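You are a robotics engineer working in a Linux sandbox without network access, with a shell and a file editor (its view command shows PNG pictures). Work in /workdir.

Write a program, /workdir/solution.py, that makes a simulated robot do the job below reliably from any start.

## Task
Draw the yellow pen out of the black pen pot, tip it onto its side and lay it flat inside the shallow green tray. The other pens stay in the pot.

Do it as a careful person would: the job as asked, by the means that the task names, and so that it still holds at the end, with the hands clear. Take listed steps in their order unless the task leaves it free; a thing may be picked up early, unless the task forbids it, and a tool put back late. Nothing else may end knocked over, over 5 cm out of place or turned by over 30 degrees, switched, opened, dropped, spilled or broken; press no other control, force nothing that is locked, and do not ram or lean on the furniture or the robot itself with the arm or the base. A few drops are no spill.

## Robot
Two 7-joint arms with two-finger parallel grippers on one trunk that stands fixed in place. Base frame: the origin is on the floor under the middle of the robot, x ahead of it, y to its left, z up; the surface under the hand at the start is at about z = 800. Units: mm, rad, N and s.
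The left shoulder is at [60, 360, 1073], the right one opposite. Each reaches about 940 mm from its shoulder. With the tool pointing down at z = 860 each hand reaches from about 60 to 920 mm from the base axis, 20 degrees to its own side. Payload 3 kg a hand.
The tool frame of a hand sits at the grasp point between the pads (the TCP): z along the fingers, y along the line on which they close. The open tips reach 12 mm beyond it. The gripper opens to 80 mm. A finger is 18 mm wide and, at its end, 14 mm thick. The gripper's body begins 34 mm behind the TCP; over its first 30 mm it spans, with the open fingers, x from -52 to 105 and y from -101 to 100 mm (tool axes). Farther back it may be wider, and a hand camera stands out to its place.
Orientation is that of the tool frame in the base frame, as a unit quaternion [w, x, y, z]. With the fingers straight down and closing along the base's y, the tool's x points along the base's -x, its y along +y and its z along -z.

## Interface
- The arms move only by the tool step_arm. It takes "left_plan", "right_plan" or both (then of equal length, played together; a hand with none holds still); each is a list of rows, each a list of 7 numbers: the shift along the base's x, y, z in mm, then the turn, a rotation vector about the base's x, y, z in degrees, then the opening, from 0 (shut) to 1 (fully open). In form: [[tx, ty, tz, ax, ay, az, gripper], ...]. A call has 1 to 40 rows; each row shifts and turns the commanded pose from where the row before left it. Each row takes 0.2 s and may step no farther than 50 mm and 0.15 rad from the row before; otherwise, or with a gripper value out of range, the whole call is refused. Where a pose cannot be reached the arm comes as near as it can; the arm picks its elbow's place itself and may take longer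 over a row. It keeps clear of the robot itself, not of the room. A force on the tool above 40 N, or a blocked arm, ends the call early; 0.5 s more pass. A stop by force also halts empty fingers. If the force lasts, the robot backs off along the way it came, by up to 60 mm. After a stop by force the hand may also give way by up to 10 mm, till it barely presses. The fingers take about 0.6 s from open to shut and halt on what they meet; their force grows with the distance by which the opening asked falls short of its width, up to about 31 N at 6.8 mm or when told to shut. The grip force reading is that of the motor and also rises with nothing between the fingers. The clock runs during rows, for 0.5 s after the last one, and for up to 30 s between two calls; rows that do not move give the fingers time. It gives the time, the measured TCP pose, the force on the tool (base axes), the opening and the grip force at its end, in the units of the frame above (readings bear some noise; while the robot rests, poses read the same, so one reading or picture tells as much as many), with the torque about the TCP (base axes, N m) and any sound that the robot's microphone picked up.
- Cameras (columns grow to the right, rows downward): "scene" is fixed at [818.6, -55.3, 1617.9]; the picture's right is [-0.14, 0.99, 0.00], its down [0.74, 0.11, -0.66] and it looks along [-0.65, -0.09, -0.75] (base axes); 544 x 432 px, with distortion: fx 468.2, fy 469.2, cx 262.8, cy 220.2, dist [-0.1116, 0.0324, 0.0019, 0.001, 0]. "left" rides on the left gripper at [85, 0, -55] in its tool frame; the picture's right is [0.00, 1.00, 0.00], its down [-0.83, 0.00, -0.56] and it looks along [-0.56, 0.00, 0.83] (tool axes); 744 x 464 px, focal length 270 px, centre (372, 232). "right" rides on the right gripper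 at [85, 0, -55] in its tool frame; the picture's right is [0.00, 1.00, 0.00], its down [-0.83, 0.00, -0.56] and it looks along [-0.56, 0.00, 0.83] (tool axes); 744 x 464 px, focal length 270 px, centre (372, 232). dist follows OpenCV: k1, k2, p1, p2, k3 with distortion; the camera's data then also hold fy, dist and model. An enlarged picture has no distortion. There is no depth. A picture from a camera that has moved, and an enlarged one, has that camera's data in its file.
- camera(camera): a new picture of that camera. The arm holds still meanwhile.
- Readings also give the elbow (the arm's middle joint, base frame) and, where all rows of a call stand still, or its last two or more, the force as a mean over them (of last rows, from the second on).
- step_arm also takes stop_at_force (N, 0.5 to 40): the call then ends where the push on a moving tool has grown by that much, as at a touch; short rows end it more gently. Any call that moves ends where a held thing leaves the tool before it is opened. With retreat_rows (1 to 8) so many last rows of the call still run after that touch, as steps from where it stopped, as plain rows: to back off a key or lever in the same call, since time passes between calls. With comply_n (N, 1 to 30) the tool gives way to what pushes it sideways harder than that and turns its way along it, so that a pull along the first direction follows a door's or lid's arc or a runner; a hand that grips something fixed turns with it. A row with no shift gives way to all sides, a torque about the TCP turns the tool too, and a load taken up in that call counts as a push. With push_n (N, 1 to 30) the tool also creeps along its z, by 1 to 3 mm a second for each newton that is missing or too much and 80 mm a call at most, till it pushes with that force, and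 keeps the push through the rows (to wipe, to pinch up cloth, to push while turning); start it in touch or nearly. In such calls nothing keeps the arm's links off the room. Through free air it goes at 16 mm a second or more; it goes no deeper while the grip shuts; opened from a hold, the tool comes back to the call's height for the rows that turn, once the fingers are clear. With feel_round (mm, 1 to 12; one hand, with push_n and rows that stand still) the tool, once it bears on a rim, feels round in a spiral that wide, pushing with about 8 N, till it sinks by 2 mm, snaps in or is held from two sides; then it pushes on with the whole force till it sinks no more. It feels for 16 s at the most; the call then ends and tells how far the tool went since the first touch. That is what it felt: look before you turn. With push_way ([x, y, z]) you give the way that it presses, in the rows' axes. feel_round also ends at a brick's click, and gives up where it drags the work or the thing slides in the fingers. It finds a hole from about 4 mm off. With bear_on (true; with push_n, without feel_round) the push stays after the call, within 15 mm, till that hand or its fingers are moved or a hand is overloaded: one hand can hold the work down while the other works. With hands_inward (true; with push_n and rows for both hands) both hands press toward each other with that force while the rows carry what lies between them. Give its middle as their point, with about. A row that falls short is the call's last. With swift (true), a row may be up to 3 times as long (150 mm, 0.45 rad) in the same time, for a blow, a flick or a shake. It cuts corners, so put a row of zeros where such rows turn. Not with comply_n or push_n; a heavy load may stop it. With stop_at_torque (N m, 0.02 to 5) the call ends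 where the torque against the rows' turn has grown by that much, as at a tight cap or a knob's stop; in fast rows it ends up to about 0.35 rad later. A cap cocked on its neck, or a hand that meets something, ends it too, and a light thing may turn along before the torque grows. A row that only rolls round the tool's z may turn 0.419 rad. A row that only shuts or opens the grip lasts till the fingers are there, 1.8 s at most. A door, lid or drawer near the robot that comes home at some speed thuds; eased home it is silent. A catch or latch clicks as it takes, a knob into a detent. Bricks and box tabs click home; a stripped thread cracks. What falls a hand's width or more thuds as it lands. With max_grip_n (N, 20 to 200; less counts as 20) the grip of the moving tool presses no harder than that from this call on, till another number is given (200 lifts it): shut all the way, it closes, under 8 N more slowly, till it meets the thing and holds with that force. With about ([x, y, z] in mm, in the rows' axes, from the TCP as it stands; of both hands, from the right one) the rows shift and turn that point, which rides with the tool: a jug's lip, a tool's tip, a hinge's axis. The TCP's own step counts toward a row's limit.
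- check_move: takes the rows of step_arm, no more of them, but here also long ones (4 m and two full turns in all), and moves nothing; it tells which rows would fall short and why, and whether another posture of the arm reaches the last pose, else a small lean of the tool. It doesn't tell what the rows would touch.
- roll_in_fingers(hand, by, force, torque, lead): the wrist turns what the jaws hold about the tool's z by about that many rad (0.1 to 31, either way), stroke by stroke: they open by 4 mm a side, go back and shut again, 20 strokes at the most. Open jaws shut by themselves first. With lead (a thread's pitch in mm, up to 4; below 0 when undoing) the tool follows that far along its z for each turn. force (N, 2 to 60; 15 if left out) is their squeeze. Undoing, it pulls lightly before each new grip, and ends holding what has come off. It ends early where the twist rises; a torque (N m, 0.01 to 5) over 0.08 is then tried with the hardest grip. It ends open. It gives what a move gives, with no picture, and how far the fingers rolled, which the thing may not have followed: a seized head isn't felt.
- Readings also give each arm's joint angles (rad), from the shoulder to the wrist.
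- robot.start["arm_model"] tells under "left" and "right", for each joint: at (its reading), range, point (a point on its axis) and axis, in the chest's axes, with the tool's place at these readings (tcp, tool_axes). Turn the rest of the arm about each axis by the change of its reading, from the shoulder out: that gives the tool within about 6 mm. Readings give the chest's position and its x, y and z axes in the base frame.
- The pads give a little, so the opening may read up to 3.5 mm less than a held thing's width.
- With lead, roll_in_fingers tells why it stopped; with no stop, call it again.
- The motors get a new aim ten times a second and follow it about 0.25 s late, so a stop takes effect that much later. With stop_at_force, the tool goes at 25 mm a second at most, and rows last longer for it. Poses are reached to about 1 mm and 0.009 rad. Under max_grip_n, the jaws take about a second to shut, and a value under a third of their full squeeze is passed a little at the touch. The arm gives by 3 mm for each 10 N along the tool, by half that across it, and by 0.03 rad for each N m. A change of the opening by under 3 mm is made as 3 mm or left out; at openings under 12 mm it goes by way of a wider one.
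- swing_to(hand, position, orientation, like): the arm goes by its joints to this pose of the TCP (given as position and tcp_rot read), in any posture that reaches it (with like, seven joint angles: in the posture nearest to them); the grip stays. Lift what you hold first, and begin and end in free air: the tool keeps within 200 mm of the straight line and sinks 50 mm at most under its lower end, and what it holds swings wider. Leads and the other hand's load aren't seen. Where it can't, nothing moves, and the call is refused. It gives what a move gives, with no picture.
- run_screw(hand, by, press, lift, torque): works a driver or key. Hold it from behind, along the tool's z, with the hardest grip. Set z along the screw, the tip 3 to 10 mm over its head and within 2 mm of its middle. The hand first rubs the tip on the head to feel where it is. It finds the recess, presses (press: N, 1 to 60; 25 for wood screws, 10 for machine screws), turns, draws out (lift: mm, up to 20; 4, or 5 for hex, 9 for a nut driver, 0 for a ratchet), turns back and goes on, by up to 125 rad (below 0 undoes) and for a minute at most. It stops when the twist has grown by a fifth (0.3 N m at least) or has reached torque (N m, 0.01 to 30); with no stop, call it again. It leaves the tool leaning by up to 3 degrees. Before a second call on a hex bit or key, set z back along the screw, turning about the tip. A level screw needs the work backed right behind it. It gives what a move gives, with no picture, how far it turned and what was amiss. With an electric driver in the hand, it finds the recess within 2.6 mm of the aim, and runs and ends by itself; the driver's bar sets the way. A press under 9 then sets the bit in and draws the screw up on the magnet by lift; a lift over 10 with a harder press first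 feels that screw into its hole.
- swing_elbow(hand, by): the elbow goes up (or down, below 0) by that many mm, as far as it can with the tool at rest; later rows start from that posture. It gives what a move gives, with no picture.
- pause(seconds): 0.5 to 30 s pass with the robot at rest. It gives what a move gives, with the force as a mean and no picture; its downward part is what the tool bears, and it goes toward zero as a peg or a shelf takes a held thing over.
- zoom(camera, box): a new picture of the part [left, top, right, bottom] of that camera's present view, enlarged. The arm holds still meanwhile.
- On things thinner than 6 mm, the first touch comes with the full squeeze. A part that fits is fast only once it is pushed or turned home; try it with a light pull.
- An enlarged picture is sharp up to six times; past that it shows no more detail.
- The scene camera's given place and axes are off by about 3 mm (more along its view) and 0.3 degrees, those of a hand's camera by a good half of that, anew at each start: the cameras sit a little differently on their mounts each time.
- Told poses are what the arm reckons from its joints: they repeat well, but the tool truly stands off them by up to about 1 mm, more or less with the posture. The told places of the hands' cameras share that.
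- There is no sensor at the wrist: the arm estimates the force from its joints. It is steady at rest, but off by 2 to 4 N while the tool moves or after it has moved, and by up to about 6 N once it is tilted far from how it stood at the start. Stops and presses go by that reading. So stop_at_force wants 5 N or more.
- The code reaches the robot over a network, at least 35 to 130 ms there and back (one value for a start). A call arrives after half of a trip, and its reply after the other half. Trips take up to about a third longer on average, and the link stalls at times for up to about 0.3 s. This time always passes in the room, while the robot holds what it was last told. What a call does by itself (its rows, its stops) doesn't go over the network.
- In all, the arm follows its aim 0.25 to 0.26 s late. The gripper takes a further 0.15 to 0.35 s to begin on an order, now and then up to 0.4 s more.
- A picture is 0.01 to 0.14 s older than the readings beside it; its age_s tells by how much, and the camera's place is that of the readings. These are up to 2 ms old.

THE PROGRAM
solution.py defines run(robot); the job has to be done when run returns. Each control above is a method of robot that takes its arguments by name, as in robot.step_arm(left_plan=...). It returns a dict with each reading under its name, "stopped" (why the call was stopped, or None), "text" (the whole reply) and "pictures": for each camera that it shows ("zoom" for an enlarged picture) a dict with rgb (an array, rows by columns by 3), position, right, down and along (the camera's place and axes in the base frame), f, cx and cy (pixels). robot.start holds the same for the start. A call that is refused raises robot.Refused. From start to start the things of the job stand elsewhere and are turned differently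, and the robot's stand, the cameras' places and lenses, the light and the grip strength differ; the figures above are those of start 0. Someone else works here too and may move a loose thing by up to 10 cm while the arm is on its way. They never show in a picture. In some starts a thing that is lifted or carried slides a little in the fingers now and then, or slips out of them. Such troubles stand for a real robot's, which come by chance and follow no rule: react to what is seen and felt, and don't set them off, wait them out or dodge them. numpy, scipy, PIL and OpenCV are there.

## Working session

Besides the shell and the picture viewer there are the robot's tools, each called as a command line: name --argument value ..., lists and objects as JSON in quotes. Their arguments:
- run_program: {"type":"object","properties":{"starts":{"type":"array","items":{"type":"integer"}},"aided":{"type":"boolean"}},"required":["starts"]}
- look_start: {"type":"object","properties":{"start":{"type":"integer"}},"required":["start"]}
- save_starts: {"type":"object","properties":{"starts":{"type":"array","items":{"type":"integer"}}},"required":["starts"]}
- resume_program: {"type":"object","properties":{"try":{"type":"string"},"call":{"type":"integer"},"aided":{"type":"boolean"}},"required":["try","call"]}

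Start 0 reads:
t: 0.0
left_position: [407.8, 44.8, 1100.8]
left_tcp_rot: [0.001, 0.001, 1.0, 0.0]
left_ft_force: [0.0, 0.0, 0.0]
left_ft_torque: [0.0, 0.0, 0.0]
left_width: 80.0
left_grasp_force: 0.0
left_joint angles: [0.555, -0.262, 0.169, 2.276, 0.049, 1.124, 0.696]
left_elbow: [50.0, 350.1, 1399.0]
right_position: [436.8, -384.2, 1134.2]
right_tcp_rot: [0.0, -0.001, 1.0, -0.001]
right_ft_force: [0.0, 0.0, 0.0]
right_ft_torque: [0.0, 0.0, 0.0]
right_width: 80.0
right_grasp_force: 0.1
right_joint angles: [-0.026, -0.571, -0.031, 2.459, -0.019, 1.251, -0.049]
right_elbow: [-41.1, -360.1, 1384.0]
chest position: [0.0, 0.1, 1073.0]
chest axes: [[1.0, 0.0004, 0.0], [-0.0004, 1.0, 0.0], [0.0, 0.0, 1.0]]
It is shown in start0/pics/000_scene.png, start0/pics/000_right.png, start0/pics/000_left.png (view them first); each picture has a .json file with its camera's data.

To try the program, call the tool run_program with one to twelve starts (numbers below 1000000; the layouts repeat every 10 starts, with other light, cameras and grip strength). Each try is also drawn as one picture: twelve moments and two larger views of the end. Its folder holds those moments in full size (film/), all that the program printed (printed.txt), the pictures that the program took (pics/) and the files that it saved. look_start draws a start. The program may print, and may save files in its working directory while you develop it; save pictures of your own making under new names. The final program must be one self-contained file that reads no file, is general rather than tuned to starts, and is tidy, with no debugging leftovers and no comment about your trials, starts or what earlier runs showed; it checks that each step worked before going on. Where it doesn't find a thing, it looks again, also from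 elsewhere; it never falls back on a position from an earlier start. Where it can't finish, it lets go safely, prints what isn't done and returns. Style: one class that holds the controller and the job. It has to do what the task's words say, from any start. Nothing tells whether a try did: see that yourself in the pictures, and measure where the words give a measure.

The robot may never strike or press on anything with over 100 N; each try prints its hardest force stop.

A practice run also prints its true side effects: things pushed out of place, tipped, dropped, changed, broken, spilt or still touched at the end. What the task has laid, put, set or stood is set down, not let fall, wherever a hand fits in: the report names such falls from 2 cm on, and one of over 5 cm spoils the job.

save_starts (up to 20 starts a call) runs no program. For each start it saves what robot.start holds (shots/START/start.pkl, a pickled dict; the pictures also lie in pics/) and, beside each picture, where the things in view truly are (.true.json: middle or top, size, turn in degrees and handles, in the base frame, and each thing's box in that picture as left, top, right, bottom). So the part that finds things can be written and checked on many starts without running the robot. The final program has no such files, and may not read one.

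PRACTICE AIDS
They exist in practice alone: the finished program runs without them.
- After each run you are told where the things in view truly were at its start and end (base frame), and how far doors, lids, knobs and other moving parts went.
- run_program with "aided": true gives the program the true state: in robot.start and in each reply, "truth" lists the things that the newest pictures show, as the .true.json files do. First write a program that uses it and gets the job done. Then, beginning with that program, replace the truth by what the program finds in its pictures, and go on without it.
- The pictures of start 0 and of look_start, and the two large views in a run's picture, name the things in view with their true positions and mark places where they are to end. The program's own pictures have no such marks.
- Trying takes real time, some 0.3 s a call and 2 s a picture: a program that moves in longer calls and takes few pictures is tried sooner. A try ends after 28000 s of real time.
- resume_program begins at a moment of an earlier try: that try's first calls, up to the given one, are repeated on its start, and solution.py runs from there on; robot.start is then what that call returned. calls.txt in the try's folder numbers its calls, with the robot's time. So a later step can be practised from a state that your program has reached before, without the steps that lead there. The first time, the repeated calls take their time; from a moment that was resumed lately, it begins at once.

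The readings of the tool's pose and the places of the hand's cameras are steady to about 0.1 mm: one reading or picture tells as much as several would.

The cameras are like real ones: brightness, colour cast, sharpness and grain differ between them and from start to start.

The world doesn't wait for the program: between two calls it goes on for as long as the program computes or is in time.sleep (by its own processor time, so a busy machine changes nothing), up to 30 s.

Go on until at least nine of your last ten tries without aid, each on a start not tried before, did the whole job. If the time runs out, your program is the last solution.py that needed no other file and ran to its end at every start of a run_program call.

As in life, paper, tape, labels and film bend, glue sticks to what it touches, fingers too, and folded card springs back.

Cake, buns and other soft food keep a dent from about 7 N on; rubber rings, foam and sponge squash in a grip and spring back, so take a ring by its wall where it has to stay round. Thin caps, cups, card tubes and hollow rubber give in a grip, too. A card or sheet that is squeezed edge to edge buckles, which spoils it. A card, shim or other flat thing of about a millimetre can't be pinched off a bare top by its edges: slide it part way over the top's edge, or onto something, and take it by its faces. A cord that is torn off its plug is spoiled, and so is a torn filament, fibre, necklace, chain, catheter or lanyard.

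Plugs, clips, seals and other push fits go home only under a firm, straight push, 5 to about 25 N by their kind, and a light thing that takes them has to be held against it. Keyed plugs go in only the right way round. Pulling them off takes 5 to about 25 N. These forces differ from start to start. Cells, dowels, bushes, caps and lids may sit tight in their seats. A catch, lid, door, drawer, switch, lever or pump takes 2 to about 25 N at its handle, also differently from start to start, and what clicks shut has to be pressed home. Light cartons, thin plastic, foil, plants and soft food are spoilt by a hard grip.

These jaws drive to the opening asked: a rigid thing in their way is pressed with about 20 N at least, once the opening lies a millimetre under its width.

```bash
cd /workdir; ls -laR . | head -50; cat start0/pics/*.json; nproc; python3 -V
```

```text
.:
total 16
drwxr-xr-x  4 agent agent 4096 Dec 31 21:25 .
drwxr-xr-x 22 root  root  4096 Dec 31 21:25 ..
drwxr-xr-x  2 agent agent 4096 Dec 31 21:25 pics
drwxr-xr-x  3 agent agent 4096 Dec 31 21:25 start0

./pics:
total 8
drwxr-xr-x 2 agent agent 4096 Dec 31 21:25 .
drwxr-xr-x 4 agent agent 4096 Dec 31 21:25 ..

./start0:
total 12
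drwxr-xr-x 3 agent agent 4096 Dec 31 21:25 .
drwxr-xr-x 4 agent agent 4096 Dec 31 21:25 ..
drwxr-xr-x 2 agent agent 4096 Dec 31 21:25 pics

./start0/pics:
total 1336
drwxr-xr-x 2 agent agent   4096 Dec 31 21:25 .
drwxr-xr-x 3 agent agent   4096 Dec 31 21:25 ..
-rw-r--r-- 1 agent agent    192 Jan  1  1970 000_left.json
-rw-r--r-- 1 agent agent 527755 Jan  1  1970 000_left.png
-rw-r--r-- 1 agent agent    194 Jan  1  1970 000_right.json
-rw-r--r-- 1 agent agent 466045 Jan  1  1970 000_right.png
-rw-r--r-- 1 agent agent    273 Jan  1  1970 000_scene.json
-rw-r--r-- 1 agent agent 350327 Jan  1  1970 000_scene.png
{"position": [322.6, 44.7, 1155.1], "right": [0.0006, 1.0, 0.0015], "down": [0.8273, -0.0013, 0.5618], "along": [0.5619, 0.0009, -0.8273], "f": 269.6, "cx": 372.0, "cy": 232.0, "age_s": 0.054}{"position": [351.4, -383.8, 1188.9], "right": [-0.0027, 1.0, 0.0004], "down": [0.8276, 0.0019, 0.5613], "along": [0.5613, 0.0019, -0.8276], "f": 269.6, "cx": 372.0, "cy": 232.0, "age_s": 0.039}{"position": [818.6, -55.3, 1617.9], "right": [-0.1432, 0.9897, 0.0], "down": [0.7441, 0.1077, -0.6593], "along": [-0.6525, -0.0944, -0.7519], "f": 468.2, "cx": 262.8, "cy": 220.2, "fy": 469.2, "dist": [-0.1116, 0.0324, 0.0019, 0.001, 0], "model": "radial", "age_s": 0.087}2
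Python 3.13.15
```

View /workdir/start0/pics/000_scene.png

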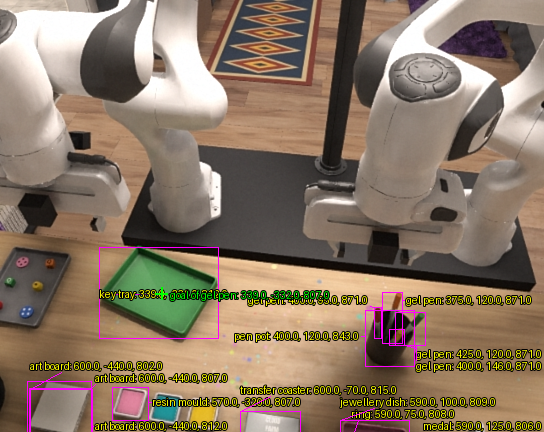

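View /workdir/start0/pics/000_right.png

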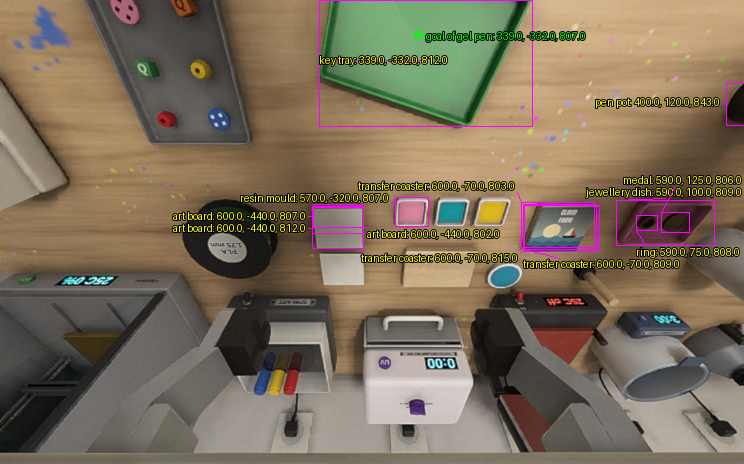

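View /workdir/start0/pics/000_left.png

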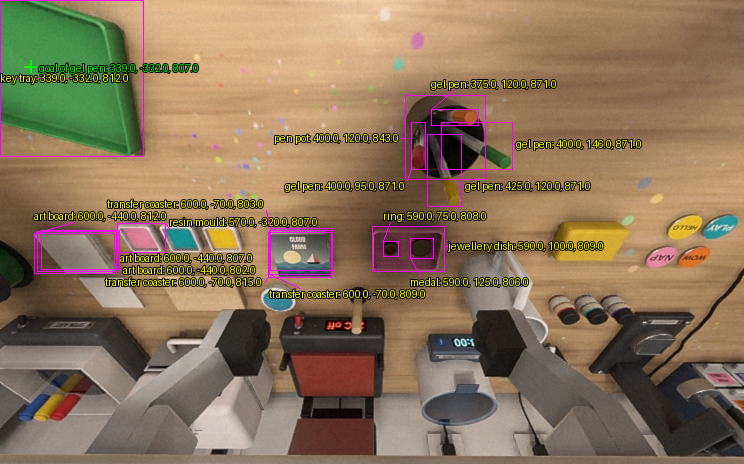

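save_starts --starts '[0,1,2,3,4,5,6,7,8,9,10,11,12,13,14,15,16,17,18,19]'

```text
shots/0: start.pkl, pics/000_scene.true.json, pics/000_right.true.json, pics/000_left.true.json
shots/1: start.pkl, pics/000_scene.true.json, pics/000_right.true.json, pics/000_left.true.json
shots/2: start.pkl, pics/000_scene.true.json, pics/000_right.true.json, pics/000_left.true.json
shots/3: start.pkl, pics/000_scene.true.json, pics/000_right.true.json, pics/000_left.true.json
shots/4: start.pkl, pics/000_scene.true.json, pics/000_right.true.json, pics/000_left.true.json
shots/5: start.pkl, pics/000_scene.true.json, pics/000_right.true.json, pics/000_left.true.json
shots/6: start.pkl, pics/000_scene.true.json, pics/000_right.true.json, pics/000_left.true.json
shots/7: start.pkl, pics/000_scene.true.json, pics/000_right.true.json, pics/000_left.true.json
shots/8: start.pkl, pics/000_scene.true.json, pics/000_right.true.json, pics/000_left.true.json
shots/9: start.pkl, pics/000_scene.true.json, pics/000_right.true.json, pics/000_left.true.json
shots/10: start.pkl, pics/000_scene.true.json, pics/000_right.true.json, pics/000_left.true.json
shots/11: start.pkl, pics/000_scene.true.json, pics/000_right.true.json, pics/000_left.true.json
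shots/12: start.pkl, pics/000_scene.true.json, pics/000_right.true.json, pics/000_left.true.json
shots/13: start.pkl, pics/000_scene.true.json, pics/000_right.true.json, pics/000_left.true.json
shots/14: start.pkl, pics/000_scene.true.json, pics/000_right.true.json, pics/000_left.true.json
shots/15: start.pkl, pics/000_scene.true.json, pics/000_right.true.json, pics/000_left.true.json
shots/16: start.pkl, pics/000_scene.true.json, pics/000_right.true.json, pics/000_left.true.json
shots/17: start.pkl, pics/000_scene.true.json, pics/000_right.true.json, pics/000_left.true.json
shots/18: start.pkl, pics/000_scene.true.json, pics/000_right.true.json, pics/000_left.true.json
shots/19: start.pkl, pics/000_scene.true.json, pics/000_right.true.json, pics/000_left.true.json
```

```bash
cd /workdir; ls -R shots/0; cat shots/0/pics/000_left.true.json | head -c 5000; echo; python3 -c "
import pickle
s=pickle.load(open('shots/0/start.pkl','rb'))
for k,v in s.items():
    if k=='pictures':
        for c,p in v.items(): print(c,{a:(b.shape if a=='rgb' else b) for a,b in p.items()})
    else: print(k,repr(v))
"; pip list 2>/dev/null
```

```text
shots/0:
pics
start.pkl

shots/0/pics:
000_left.json
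000_left.png
000_left.true.json
000_right.json
000_right.png
000_right.true.json
000_scene.json
000_scene.png
000_scene.true.json
{"time_s": 0.0, "things": [{"name": "gel pen", "centre": [425.0, 120.0, 871.0], "size": [11.0, 11.0, 135.0], "yaw": 0.0, "tilt": 9, "foot_top_z": [804.0, 939.0], "box": [427, 134, 461, 206]}, {"name": "key tray", "centre": [339.0, -332.0, 812.0], "size": [200.0, 140.0, 25.0], "yaw": -107.0, "tilt": 0, "foot_top_z": [800.0, 825.0], "box": [0, 0, 143, 156]}, {"name": "gel pen", "centre": [400.0, 95.0, 871.0], "size": [11.0, 11.0, 135.0], "yaw": -90.0, "tilt": 10, "foot_top_z": [804.0, 939.0], "box": [411, 122, 425, 169]}, {"name": "gel pen", "centre": [375.0, 120.0, 871.0], "size": [11.0, 11.0, 135.0], "yaw": 180.0, "tilt": 9, "foot_top_z": [804.0, 939.0], "box": [431, 109, 478, 125]}, {"name": "gel pen", "centre": [400.0, 146.0, 871.0], "size": [11.0, 11.0, 135.0], "yaw": 90.0, "tilt": 10, "foot_top_z": [804.0, 939.0], "box": [441, 122, 512, 169]}, {"name": "pen pot", "centre": [400.0, 120.0, 843.0], "size": [72.0, 70.0, 85.0], "yaw": 90.0, "tilt": 0, "foot_top_z": [800.0, 885.0], "box": [405, 95, 485, 179]}, {"name": "ring", "centre": [590.0, 75.0, 808.0], "size": [24.0, 23.0, 8.0], "yaw": 90.0, "tilt": 0, "foot_top_z": [804.0, 812.0], "box": [383, 241, 398, 256]}, {"name": "jewellery dish", "centre": [590.0, 100.0, 809.0], "size": [110.0, 80.0, 18.0], "yaw": 90.0, "tilt": 0, "foot_top_z": [800.0, 818.0], "box": [372, 226, 444, 271]}, {"name": "medal", "centre": [590.0, 125.0, 806.0], "size": [36.0, 34.0, 5.0], "yaw": 90.0, "tilt": 0, "foot_top_z": [804.0, 809.0], "box": [410, 238, 433, 258]}, {"name": "resin mould", "centre": [570.0, -320.0, 807.0], "size": [50.0, 50.0, 14.0], "yaw": 90.0, "tilt": 0, "foot_top_z": [800.0, 814.0], "box": [117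, 223, 165, 252]}, {"name": "transfer coaster", "centre": [600.0, -70.0, 815.0], "size": [90.0, 90.0, 6.0], "yaw": 90.0, "tilt": 0, "foot_top_z": [812.0, 818.0], "box": [268, 232, 331, 277]}, {"name": "art board", "centre": [600.0, -440.0, 812.0], "size": [80.0, 80.0, 5.0], "yaw": 90.0, "tilt": 0, "foot_top_z": [810.0, 815.0], "box": [34, 233, 114, 273]}, {"name": "transfer coaster", "centre": [600.0, -70.0, 809.0], "size": [90.0, 90.0, 6.0], "yaw": 90.0, "tilt": 0, "foot_top_z": [806.0, 812.0], "box": [269, 230, 332, 274]}, {"name": "art board", "centre": [600.0, -440.0, 807.0], "size": [80.0, 80.0, 5.0], "yaw": 90.0, "tilt": 0, "foot_top_z": [805.0, 810.0], "box": [37, 231, 116, 271]}, {"name": "transfer coaster", "centre": [600.0, -70.0, 803.0], "size": [90.0, 90.0, 6.0], "yaw": 90.0, "tilt": 0, "foot_top_z": [800.0, 806.0], "box": [270, 228, 332, 270]}, {"name": "art board", "centre": [600.0, -440.0, 802.0], "size": [80.0, 80.0, 5.0], "yaw": 90.0, "tilt": 0, "foot_top_z": [800.0, 805.0], "box": [41, 230, 119, 269]}]}
stopped None
text 't: 0.0\nleft_position: [407.8, 44.8, 1100.8]\nleft_tcp_rot: [0.001, 0.001, 1.0, 0.0]\nleft_ft_force: [0.0, 0.0, 0.0]\nleft_ft_torque: [0.0, 0.0, 0.0]\nleft_width: 80.0\nleft_grasp_force: 0.0\nleft_joint angles: [0.555, -0.262, 0.169, 2.276, 0.049, 1.124, 0.696]\nleft_elbow: [50.0, 350.1, 1399.0]\nright_position: [436.8, -384.2, 1134.2]\nright_tcp_rot: [0.0, -0.001, 1.0, -0.001]\nright_ft_force: [0.0, 0.0, 0.0]\nright_ft_torque: [0.0, 0.0, 0.0]\nright_width: 80.0\nright_grasp_force: 0.1\nright_joint angles: [-0.026, -0.571, -0.031, 2.459, -0.019, 1.251, -0.049]\nright_elbow: [-41.1, -360.1, 1384.0]\nchest position: [0.0, 0.1, 1073.0]\nchest axes: [[1.0, 0.0004, 0.0], [-0.0004, 1.0, 0.0], [0.0, 0.0, 1.0]]'
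t 0.0
left_position [407.8, 44.8, 1100.8]
left_tcp_rot [0.001, 0.001, 1.0, 0.0]
left_ft_force [0.0, 0.0, 0.0]
left_ft_torque [0.0, 0.0, 0.0]
left_width 80.0
left_grasp_force 0.0
left_joint angles [0.555, -0.262, 0.169, 2.276, 0.049, 1.124, 0.696]
left_elbow [50.0, 350.1, 1399.0]
right_position [436.8, -384.2, 1134.2]
right_tcp_rot [0.0, -0.001, 1.0, -0.001]
right_ft_force [0.0, 0.0, 0.0]
right_ft_torque [0.0, 0.0, 0.0]
right_width 80.0
right_grasp_force 0.1
right_joint angles [-0.026, -0.571, -0.031, 2.459, -0.019, 1.251, -0.049]
right_elbow [-41.1, -360.1, 1384.0]
chest position [0.0, 0.1, 1073.0]
chest axes [[1.0, 0.0004, 0.0], [-0.0004, 1.0, 0.0], [0.0, 0.0, 1.0]]
scene {'position': array([ 818.6,  -55.3, 1617.9]), 'right': array([-0.1432,  0.9897,  0.    ]), 'down': array([ 0.7441,  0.1077, -0.6593]), 'along': array([-0.6525, -0.0944, -0.7519]), 'f': 468.2, 'cx': 262.8, 'cy': 220.2, 'fy': 469.2, 'dist': array([-0.1116,  0.0324,  0.0019,  0.001 ,  0.    ]), 'model': 'radial', 'age_s': 0.087, 'rgb': (432, 544, 3)}
right {'position': array([ 351.4, -383.8, 1188.9]), 'right': array([-2.7e-03,  1.0e+00,  4.0e-04]), 'down': array([0.8276, 0.0019, 0.5613]), 'along': array([ 0.5613,  0.0019, -0.8276]), 'f': 269.6, 'cx': 372.0, 'cy': 232.0, 'age_s': 0.039, 'rgb': (464, 744, 3)}
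left {'position': array([ 322.6,   44.7, 1155.1]), 'right': array([6.0e-04, 1.0e+00, 1.5e-03]), 'down': array([ 0.8273, -0.0013,  0.5618]), 'along': array([ 0.5619,  0.0009, -0.8273]), 'f': 269.6, 'cx': 372.0, 'cy': 232.0, 'age_s': 0.054, 'rgb': (464, 744, 3)}
arm_model {'left': {'at': [0.55432, -0.26145, 0.16982, 2.27556, 0.04817, 1.12329, 0.69604], 'range': [[-2.86234, 2.86234], [-1.72788, 1.72788], [-2.86234, 2.86234], [0.10472, 3.03687], [-2.86234, 2.86234], [-0.57596, 3.12414], [-3.64774, 2.07694]], 'point': [[60.0, 360.0, 0.0], [60.0, 360.0, 0.0], [-9.5, 403.0, 305.3], [50.0, 349.8, 326.3], [340.1, 101.4, 234.8], [340.1, 101.4, 234.8], [407.7, 44.8, 127.9]], 'axis': [[0.0, 0.0, -1.0], [0.5264, 0.8503, 0.0], [0.2198, -0.1361, -0.966], [0.6577, 0.752, 0.0437], [-0.6913, 0.5795, 0.4317], [0.6425, 0.7663, 0.0003], [-0.001, 0.0005, 1.0]], 'slides': [False, False, False, False, False, False, False], 'tcp': [407.8, 44.7, 27.9], 'tool_axes': [[-1.0, 0.0016, -0.001], [0.0016, 1.0, -0.0005], [0.001, -0.0005, -1.0]]}, 'right': {'at': [-0.02618, -0.57002, -0.03211, 2.46004, -0.01972, 1.25088, -0.04887], 'range': [[-2.86234, 2.86234], [-1.72788, 1.72788], [-2.86234, 2.86234], [0.10472, 3.03687], [-2.86234, 2.86234], [-0.57596, 3.12414], [-3.64774, 2.07694]], 'point': [[60.0, -360.0, 0.0], [60.0, -360.0, 0.0], [-110.5, -355.5, 266.0], [-41.1, -360.0, 310.5], [348.8, -380.0, 268.3], [348.8, -380.0, 268.3], [436.8, -384.3, 161.3]], 'axis': [[0.0, 0.0, 1.0], [0.0262, 0.9997, 0.0], [-0.5394, 0.0141, 0.8419], [0.0531, 0.9984, 0.0173], [0.9484, -0.045, -0.314], [0.047, 0.9989, -0.0014], [0.0005, -0.0015, -1.0]], 'slides': [False, False, False, False, False, False, False], 'tcp': [436.8, -384.5, 61.3], 'tool_axes': [[-1.0, -0.0019, -0.0005], [-0.0019, 1.0, -0.0015], [0.0005, -0.0015, -1.0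]]}}
```

```bash
cd /workdir; cat > dump.py <<'E'
import json,pickle,sys
for i in range(20):
    s=pickle.load(open(f'shots/{i}/start.pkl','rb'))
    th={}
    for c in ['scene','left','right']:
        for t in json.load(open(f'shots/{i}/pics/000_{c}.true.json'))['things']:
            th[(t['name'],tuple(t['centre']))]=t
    print('==',i,s['left_position'],s['right_position'],s['pictures']['scene']['position'],s['chest position'])
    for k,t in th.items():
        if i<10 and ('pen' in k[0] or 'tray' in k[0]): print('  ',t['name'],t['centre'],t['size'],t['yaw'],t['tilt'],t['foot_top_z'],{a:b for a,b in t.items() if a not in('name','centre','size','yaw','tilt','foot_top_z','box')})
        elif i>=10 and ('pot' in k[0] or 'tray' in k[0]): print('  ',t['name'],t['centre'],t['size'],t['yaw'])
    if i<10: print('   other',sorted(set(k[0] for k in th)))
E
python3 dump.py
python3 -c "
from PIL import Image
import pickle
for part in range(2):
  W=Image.new('RGB',(544*4,432*3))
  for j in range(10):
    s=pickle.load(open(f'shots/{part*10+j}/start.pkl','rb'))
    W.paste(Image.fromarray(s['pictures']['scene']['rgb']),(544*(j%4),432*(j//4)))
  W.save(f'pics/scenes{part}.png')
"; python3 -c "import cv2,scipy,numpy;print(cv2.__version__,scipy.__version__,numpy.__version__)"
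```

```text
== 0 [407.8, 44.8, 1100.8] [436.8, -384.2, 1134.2] [ 818.6  -55.3 1617.9] [0.0, 0.1, 1073.0]
   gel pen [425.0, 120.0, 871.0] [11.0, 11.0, 135.0] 0.0 9 [804.0, 939.0] {}
   key tray [339.0, -332.0, 812.0] [200.0, 140.0, 25.0] -107.0 0 [800.0, 825.0] {}
   gel pen [400.0, 95.0, 871.0] [11.0, 11.0, 135.0] -90.0 10 [804.0, 939.0] {}
   gel pen [375.0, 120.0, 871.0] [11.0, 11.0, 135.0] 180.0 9 [804.0, 939.0] {}
   gel pen [400.0, 146.0, 871.0] [11.0, 11.0, 135.0] 90.0 10 [804.0, 939.0] {}
   pen pot [400.0, 120.0, 843.0] [72.0, 70.0, 85.0] 90.0 0 [800.0, 885.0] {}
   other ['art board', 'gel pen', 'jewellery dish', 'key tray', 'medal', 'pen pot', 'resin mould', 'ring', 'transfer coaster']
== 1 [516.2, 284.6, 1127.5] [671.1, -170.1, 1037.6] [ 170.3  698.  1450.1] [0.2, 0.1, 1072.9]
   gel pen [425.0, 120.0, 871.0] [11.0, 11.0, 135.0] 0.0 9 [804.0, 939.0] {}
   key tray [346.0, -58.0, 812.0] [200.0, 140.0, 25.0] 176.0 0 [800.0, 825.0] {}
   gel pen [400.0, 145.0, 871.0] [11.0, 11.0, 135.0] 90.0 10 [804.0, 939.0] {}
   other ['foam dauber', 'gel pen', 'heat press switch', 'key tray', 'paint dish', 'resin mould', 'transfer coaster', 'uv curing lamp start button', 'uv curing lamp timer dial', 'water jug', 'wooden plaque']
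== 2 [607.4, 269.9, 1074.5] [600.2, -267.7, 1069.4] [ 912.4 -106.6 1588.4] [0.2, 0.0, 1072.9]
   gel pen [425.0, 120.0, 871.0] [11.0, 11.0, 135.0] 0.0 9 [804.0, 939.0] {}
   key tray [402.0, -73.0, 812.0] [200.0, 140.0, 25.0] -3.0 0 [800.0, 825.0] {}
   gel pen [400.0, 146.0, 871.0] [11.0, 11.0, 135.0] 90.0 10 [804.0, 939.0] {}
   other ['art board', 'gel pen', 'key tray', 'medal', 'paint dish', 'resin mould', 'settled paint pot', 'sponge', 'uv curing lamp start button', 'water jug', 'wooden plaque']
== 3 [478.4, 81.0, 1064.9] [483.7, -357.1, 1119.6] [  121.3 -1174.8  1597.4] [-0.0, 0.1, 1073.0]
   gel pen [475.0, 120.0, 871.0] [11.0, 11.0, 135.0] 0.0 9 [804.0, 939.0] {}
   key tray [404.0, -412.0, 812.0] [200.0, 140.0, 25.0] 174.0 0 [800.0, 825.0] {}
   gel pen [450.0, 95.0, 871.0] [11.0, 11.0, 135.0] -90.0 10 [804.0, 939.0] {}
   gel pen [425.0, 120.0, 871.0] [11.0, 11.0, 135.0] 180.0 9 [804.0, 939.0] {}
   gel pen [450.0, 146.0, 871.0] [11.0, 11.0, 135.0] 90.0 10 [804.0, 939.0] {}
   pen pot [450.0, 120.0, 843.0] [72.0, 70.0, 85.0] 90.0 0 [800.0, 885.0] {}
   other ['art board', 'gel pen', 'jewellery dish', 'key tray', 'medal', 'pen pot', 'resin mould', 'ring', 'transfer coaster', 'water jug']
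== 4 [628.5, 138.5, 1102.2] [577.1, -262.1, 1100.3] [ 187.8 -961.6 1686.8] [-0.0, -0.0, 1073.0]
   gel pen [475.0, 120.0, 871.0] [11.0, 11.0, 135.0] 0.0 9 [804.0, 939.0] {}
   key tray [381.0, -215.0, 812.0] [200.0, 140.0, 25.0] 8.0 0 [800.0, 825.0] {}
   gel pen [450.0, 146.0, 871.0] [11.0, 11.0, 135.0] 90.0 10 [804.0, 939.0] {}
   gel pen [450.0, 95.0, 871.0] [11.0, 11.0, 135.0] -90.0 10 [804.0, 939.0] {}
   gel pen [425.0, 120.0, 871.0] [11.0, 11.0, 135.0] 180.0 9 [804.0, 939.0] {}
   pen pot [450.0, 120.0, 843.0] [72.0, 70.0, 85.0] 90.0 0 [800.0, 885.0] {}
   other ['art board', 'foam dauber', 'gel pen', 'jewellery dish', 'key tray', 'medal', 'pen pot', 'resin mould', 'ring', 'water jug', 'wooden plaque']
== 5 [408.7, 43.2, 1077.6] [521.8, -349.5, 1092.3] [ 831.4   23.9 1598.5] [0.0, -0.1, 1072.9]
   gel pen [375.0, 120.0, 871.0] [11.0, 11.0, 135.0] 0.0 9 [804.0, 939.0] {}
   key tray [341.0, -294.0, 812.0] [200.0, 140.0, 25.0] 146.0 0 [800.0, 825.0] {}
   gel pen [350.0, 95.0, 871.0] [11.0, 11.0, 135.0] -90.0 10 [804.0, 939.0] {}
   gel pen [325.0, 120.0, 871.0] [11.0, 11.0, 135.0] 180.0 9 [804.0, 939.0] {}
   gel pen [350.0, 145.0, 871.0] [11.0, 11.0, 135.0] 90.0 10 [804.0, 939.0] {}
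   pen pot [350.0, 120.0, 843.0] [72.0, 70.0, 85.0] 90.0 0 [800.0, 885.0] {}
   other ['art board', 'gel pen', 'jewellery dish', 'key tray', 'medal', 'pen pot', 'resin mould', 'ring', 'transfer coaster', 'uv curing lamp start button']
== 6 [547.7, 181.4, 1100.6] [522.1, -309.0, 1126.9] [ 842.3 -107.4 1595.3] [-0.0, -0.0, 1072.9]
   gel pen [425.0, 70.0, 871.0] [11.0, 11.0, 135.0] 0.0 9 [804.0, 939.0] {}
   key tray [429.0, -174.0, 812.0] [200.0, 140.0, 25.0] 81.0 0 [800.0, 825.0] {}
   gel pen [400.0, 95.0, 871.0] [11.0, 11.0, 135.0] 90.0 10 [804.0, 939.0] {}
   gel pen [400.0, 45.0, 871.0] [11.0, 11.0, 135.0] -90.0 10 [804.0, 939.0] {}
   gel pen [375.0, 70.0, 871.0] [11.0, 11.0, 135.0] 180.0 9 [804.0, 939.0] {}
   pen pot [400.0, 70.0, 843.0] [72.0, 70.0, 85.0] 90.0 0 [800.0, 885.0] {}
   other ['gel pen', 'jewellery dish', 'key tray', 'medal', 'pen pot', 'resin mould', 'ring', 'settled paint pot', 'sponge', 'water jug', 'wooden plaque']
== 7 [533.1, 253.3, 1069.0] [506.3, -240.6, 1071.5] [ 806.7  -37.4 1613.7] [-0.1, 0.1, 1073.1]
   gel pen [425.0, 170.0, 871.0] [11.0, 11.0, 135.0] 0.0 9 [804.0, 939.0] {}
   key tray [335.0, -149.0, 812.0] [200.0, 140.0, 25.0] 74.0 0 [800.0, 825.0] {}
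   gel pen [400.0, 196.0, 871.0] [11.0, 11.0, 135.0] 90.0 10 [804.0, 939.0] {}
   gel pen [400.0, 145.0, 871.0] [11.0, 11.0, 135.0] -90.0 10 [804.0, 939.0] {}
   gel pen [375.0, 170.0, 871.0] [11.0, 11.0, 135.0] 180.0 9 [804.0, 939.0] {}
   pen pot [400.0, 170.0, 843.0] [72.0, 70.0, 85.0] 90.0 0 [800.0, 885.0] {}
   other ['art board', 'gel pen', 'jewellery dish', 'key tray', 'medal', 'pen pot', 'resin mould', 'ring', 'sponge', 'water jug']
== 8 [509.7, 308.8, 1130.1] [515.5, -211.6, 1103.2] [ 207.3  645.4 1522.5] [0.1, -0.1, 1073.2]
   gel pen [475.0, 170.0, 871.0] [11.0, 11.0, 135.0] 0.0 9 [804.0, 939.0] {}
   key tray [350.0, -116.0, 812.0] [200.0, 140.0, 25.0] 90.0 0 [800.0, 825.0] {}
   gel pen [450.0, 195.0, 871.0] [11.0, 11.0, 135.0] 90.0 10 [804.0, 939.0] {}
   gel pen [425.0, 170.0, 871.0] [11.0, 11.0, 135.0] 180.0 9 [804.0, 939.0] {}
   gel pen [450.0, 145.0, 871.0] [11.0, 11.0, 135.0] -90.0 10 [804.0, 939.0] {}
   pen pot [450.0, 170.0, 843.0] [72.0, 70.0, 85.0] 90.0 0 [800.0, 885.0] {}
   other ['art board', 'gel pen', 'key tray', 'medal', 'pen pot', 'resin mould', 'sponge', 'transfer coaster', 'water jug', 'wooden plaque']
== 9 [645.3, 191.2, 1086.4] [521.3, -275.4, 1112.0] [ 337.9 -715.1 1503.6] [0.1, -0.1, 1073.1]
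   gel pen [375.0, 120.0, 871.0] [11.0, 11.0, 135.0] 0.0 9 [804.0, 939.0] {}
   key tray [278.0, -133.0, 812.0] [200.0, 140.0, 25.0] -80.0 0 [800.0, 825.0] {}
   other ['foam dauber', 'gel pen', 'jewellery dish', 'key tray', 'medal', 'resin mould', 'ring', 'settled paint pot', 'ultrasonic cleaner', 'ultrasonic cleaner lid', 'ultrasonic cleaner power button', 'uv curing lamp start button', 'water jug', 'wooden plaque']
== 10 [409.2, 37.4, 1081.4] [489.0, -331.3, 1122.9] [ 137.4 -833.7 1401. ] [-0.1, 0.0, 1073.0]
   key tray [339.0, -332.0, 812.0] [200.0, 140.0, 25.0] -107.0
   pen pot [400.0, 120.0, 843.0] [72.0, 70.0, 85.0] 90.0
== 11 [468.6, 245.8, 1039.5] [661.4, -192.0, 1139.7] [ 890.3  -77.3 1641.7] [-0.1, -0.1, 1073.2]
   key tray [346.0, -58.0, 812.0] [200.0, 140.0, 25.0] 176.0
   pen pot [400.0, 120.0, 843.0] [72.0, 70.0, 85.0] 90.0
== 12 [504.2, 194.3, 1081.8] [606.8, -225.3, 1099.7] [ 243.4  652.5 1363.9] [0.1, 0.1, 1072.9]
   key tray [402.0, -73.0, 812.0] [200.0, 140.0, 25.0] -3.0
   pen pot [400.0, 120.0, 843.0] [72.0, 70.0, 85.0] 90.0
== 13 [485.2, 3.1, 1100.7] [422.8, -452.2, 1079.8] [  822.1 -1002.4  1701.4] [0.1, 0.0, 1073.1]
   key tray [404.0, -412.0, 812.0] [200.0, 140.0, 25.0] 174.0
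   pen pot [450.0, 120.0, 843.0] [72.0, 70.0, 85.0] 90.0
   sorting tray [420.0, -620.0, 808.0] [140.0, 180.0, 16.0] 90.0
== 14 [640.8, 184.7, 1069.1] [593.2, -332.8, 1087.0] [ 332.3 -772.  1416.3] [0.1, -0.0, 1073.1]
   key tray [381.0, -215.0, 812.0] [200.0, 140.0, 25.0] 8.0
   pen pot [450.0, 120.0, 843.0] [72.0, 70.0, 85.0] 90.0
== 15 [621.5, 143.3, 1041.4] [571.3, -356.1, 1133.3] [ 341.9 -786.8 1483.3] [-0.1, -0.0, 1073.1]
   key tray [341.0, -294.0, 812.0] [200.0, 140.0, 25.0] 146.0
== 16 [528.7, 103.4, 1132.8] [599.4, -314.7, 1068.9] [ 268.7 -694.3 1457.8] [0.1, 0.1, 1073.0]
   key tray [429.0, -174.0, 812.0] [200.0, 140.0, 25.0] 81.0
== 17 [584.2, 247.4, 1140.2] [645.2, -180.5, 1094.5] [ 407.4  609.7 1523.7] [-0.0, -0.2, 1072.9]
   key tray [335.0, -149.0, 812.0] [200.0, 140.0, 25.0] 74.0
== 18 [599.7, 357.7, 1120.3] [539.2, -168.8, 1076.2] [ 458.6  747.3 1493.3] [-0.2, -0.0, 1073.0]
   key tray [350.0, -116.0, 812.0] [200.0, 140.0, 25.0] 90.0
   settled paint pot [770.0, 450.0, 823.0] [33.0, 33.0, 46.0] 94.0
== 19 [573.4, 213.7, 1104.3] [476.4, -221.6, 1082.1] [ 841.1   22.2 1607.2] [0.0, -0.0, 1073.1]
   key tray [278.0, -133.0, 812.0] [200.0, 140.0, 25.0] -80.0
4.12.0 1.16.1 2.3.5
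```

View /workdir/pics/scenes0.png

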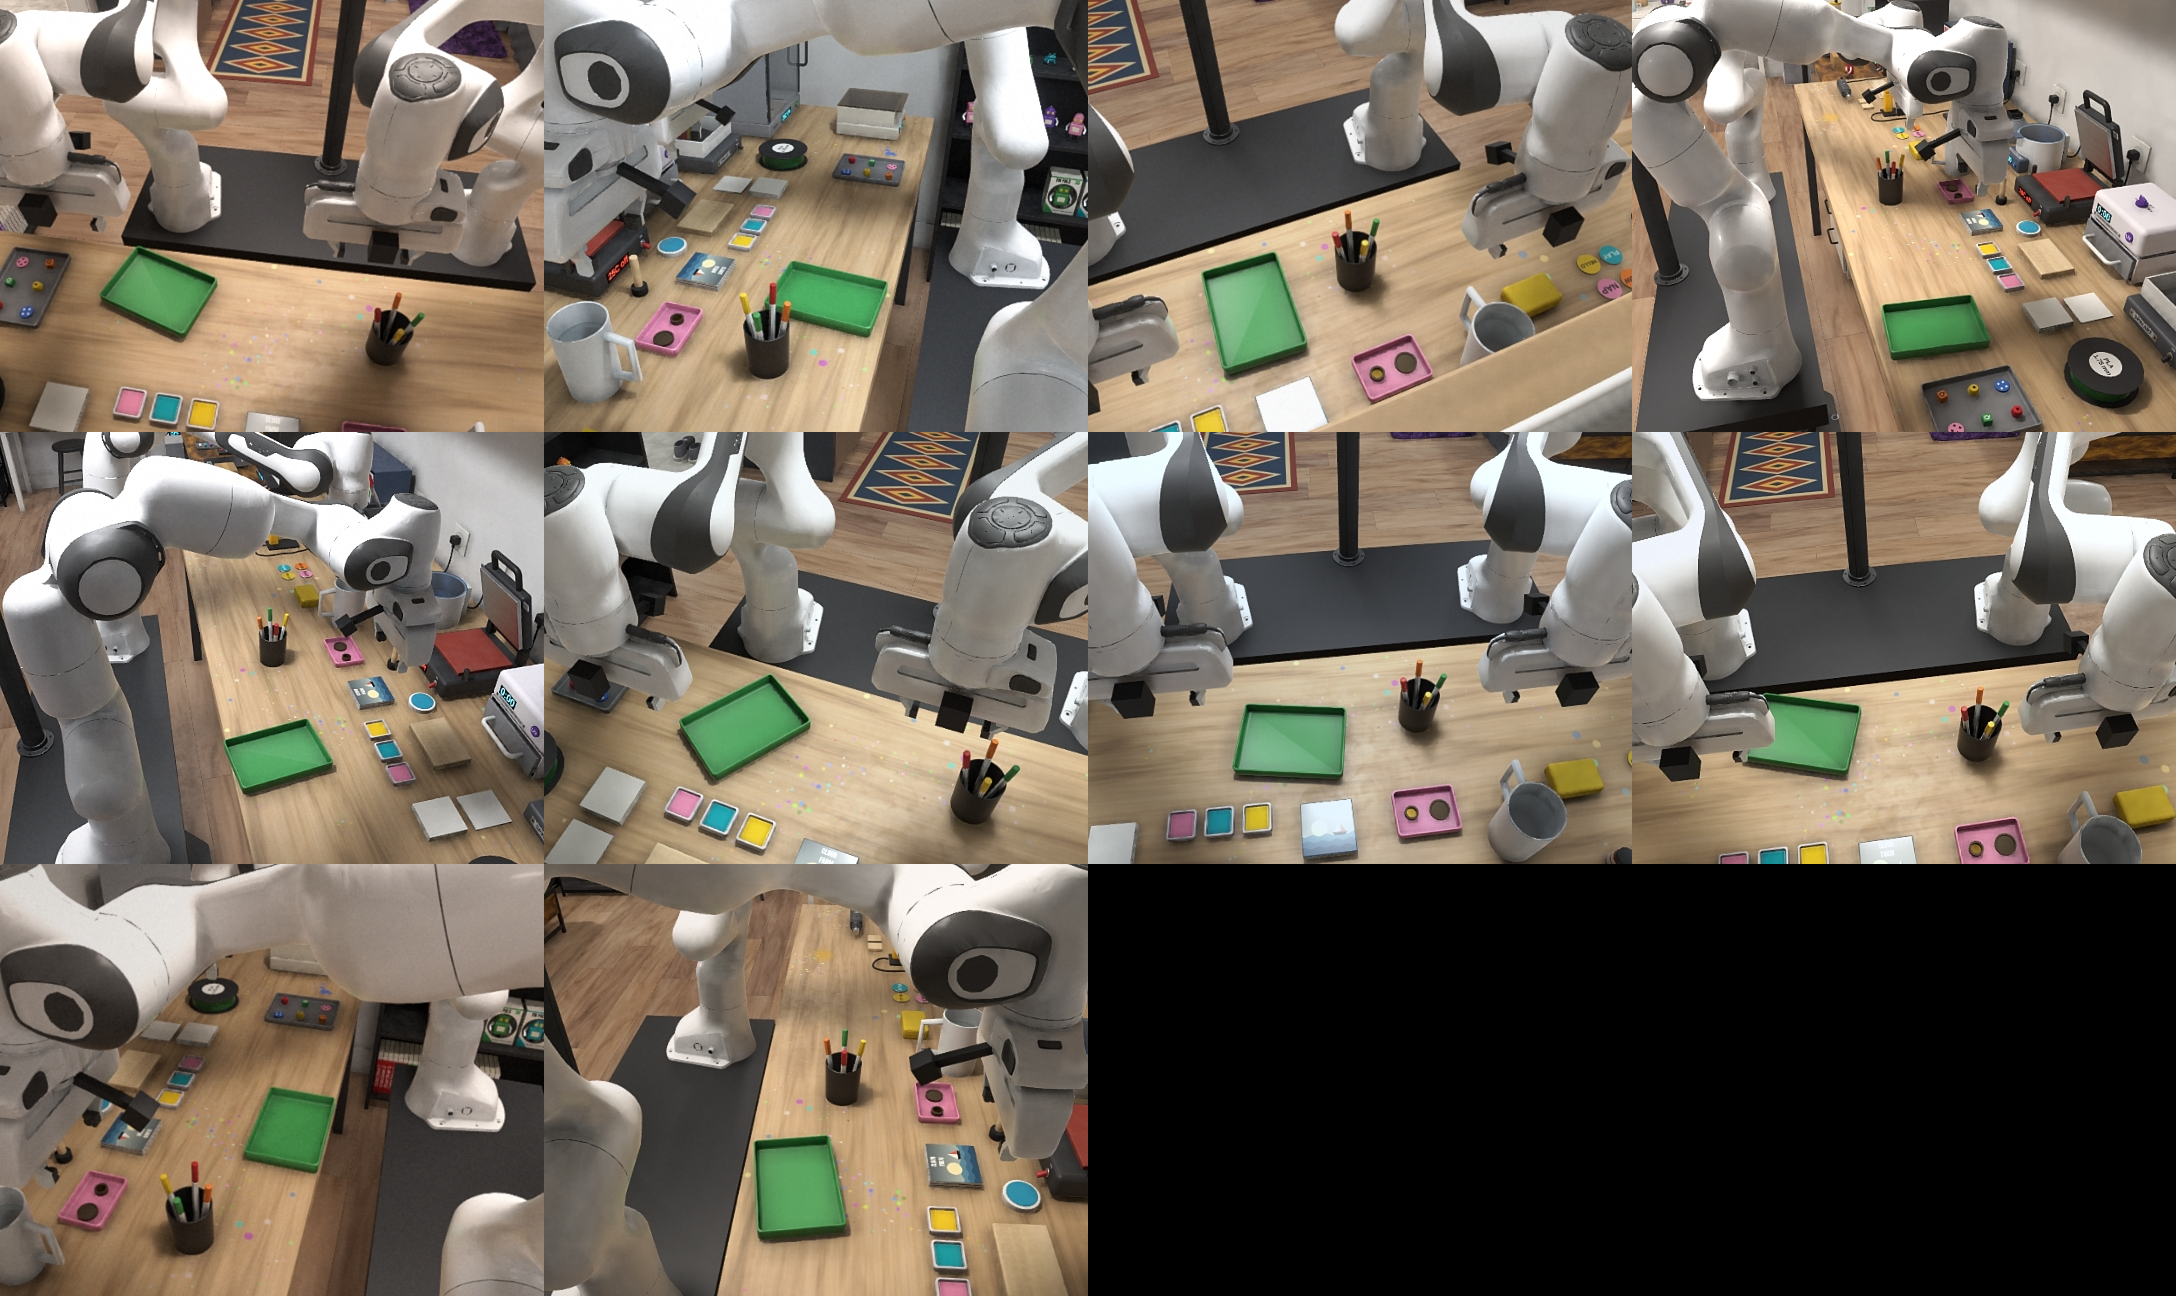

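View /workdir/pics/scenes1.png

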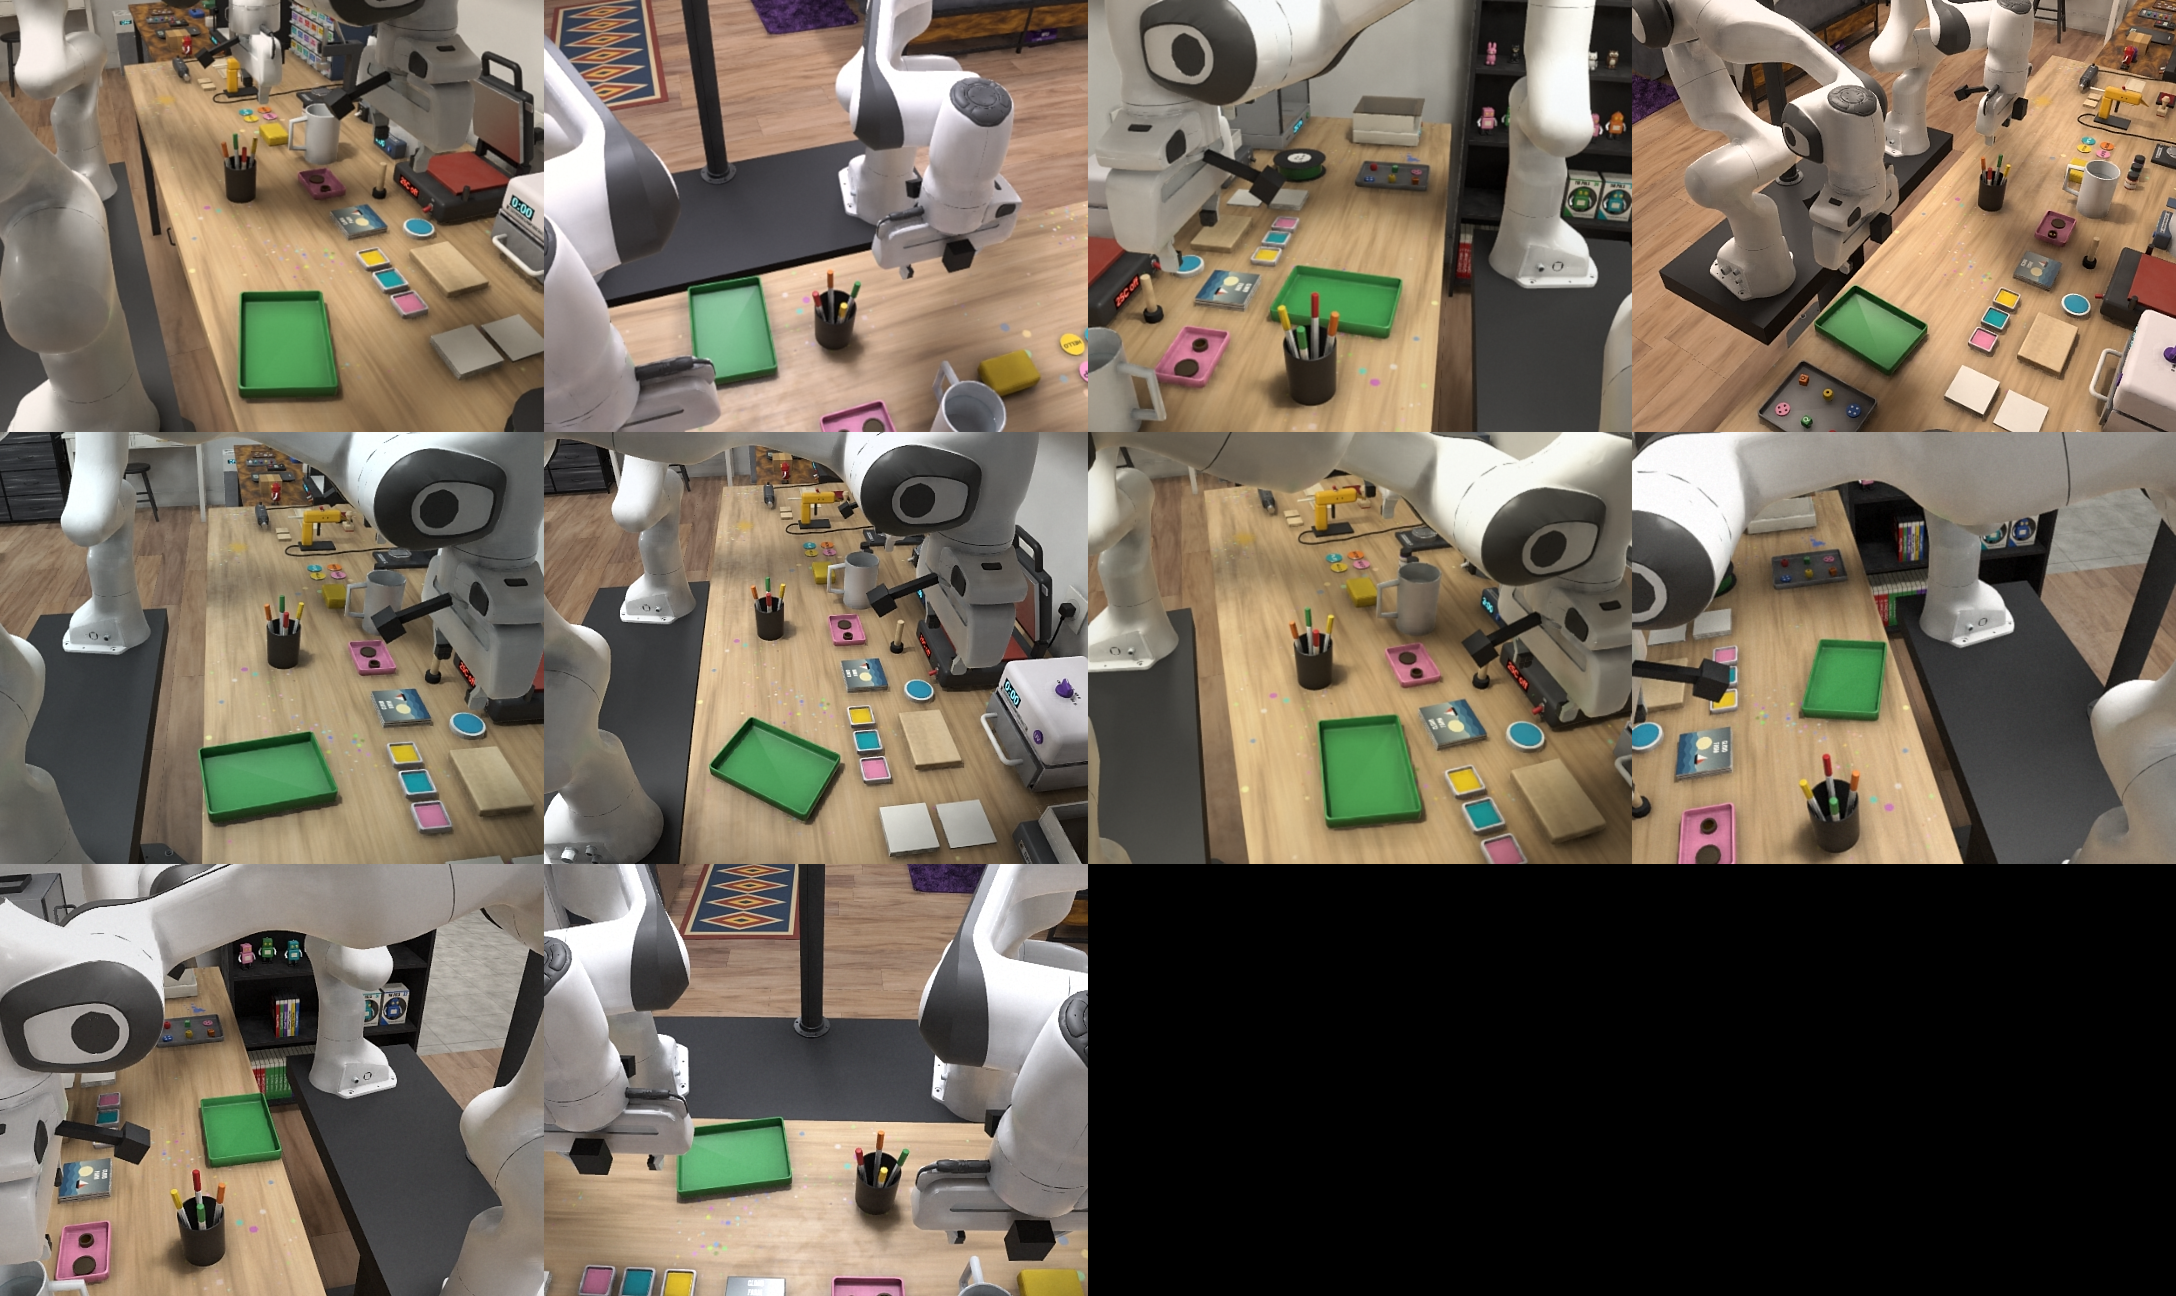

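```bash
cd /workdir; python3 -c "
from PIL import Image
import pickle
W=Image.new('RGB',(744*2,464*2))
for j,i in enumerate([0,3,5,10]):
    s=pickle.load(open(f'shots/{i}/start.pkl','rb'))
    W.paste(Image.fromarray(s['pictures']['left']['rgb']),(744*(j%2),464*(j//2)))
W.save(f'pics/lefts.png')
"
```

```text
(no output)
```

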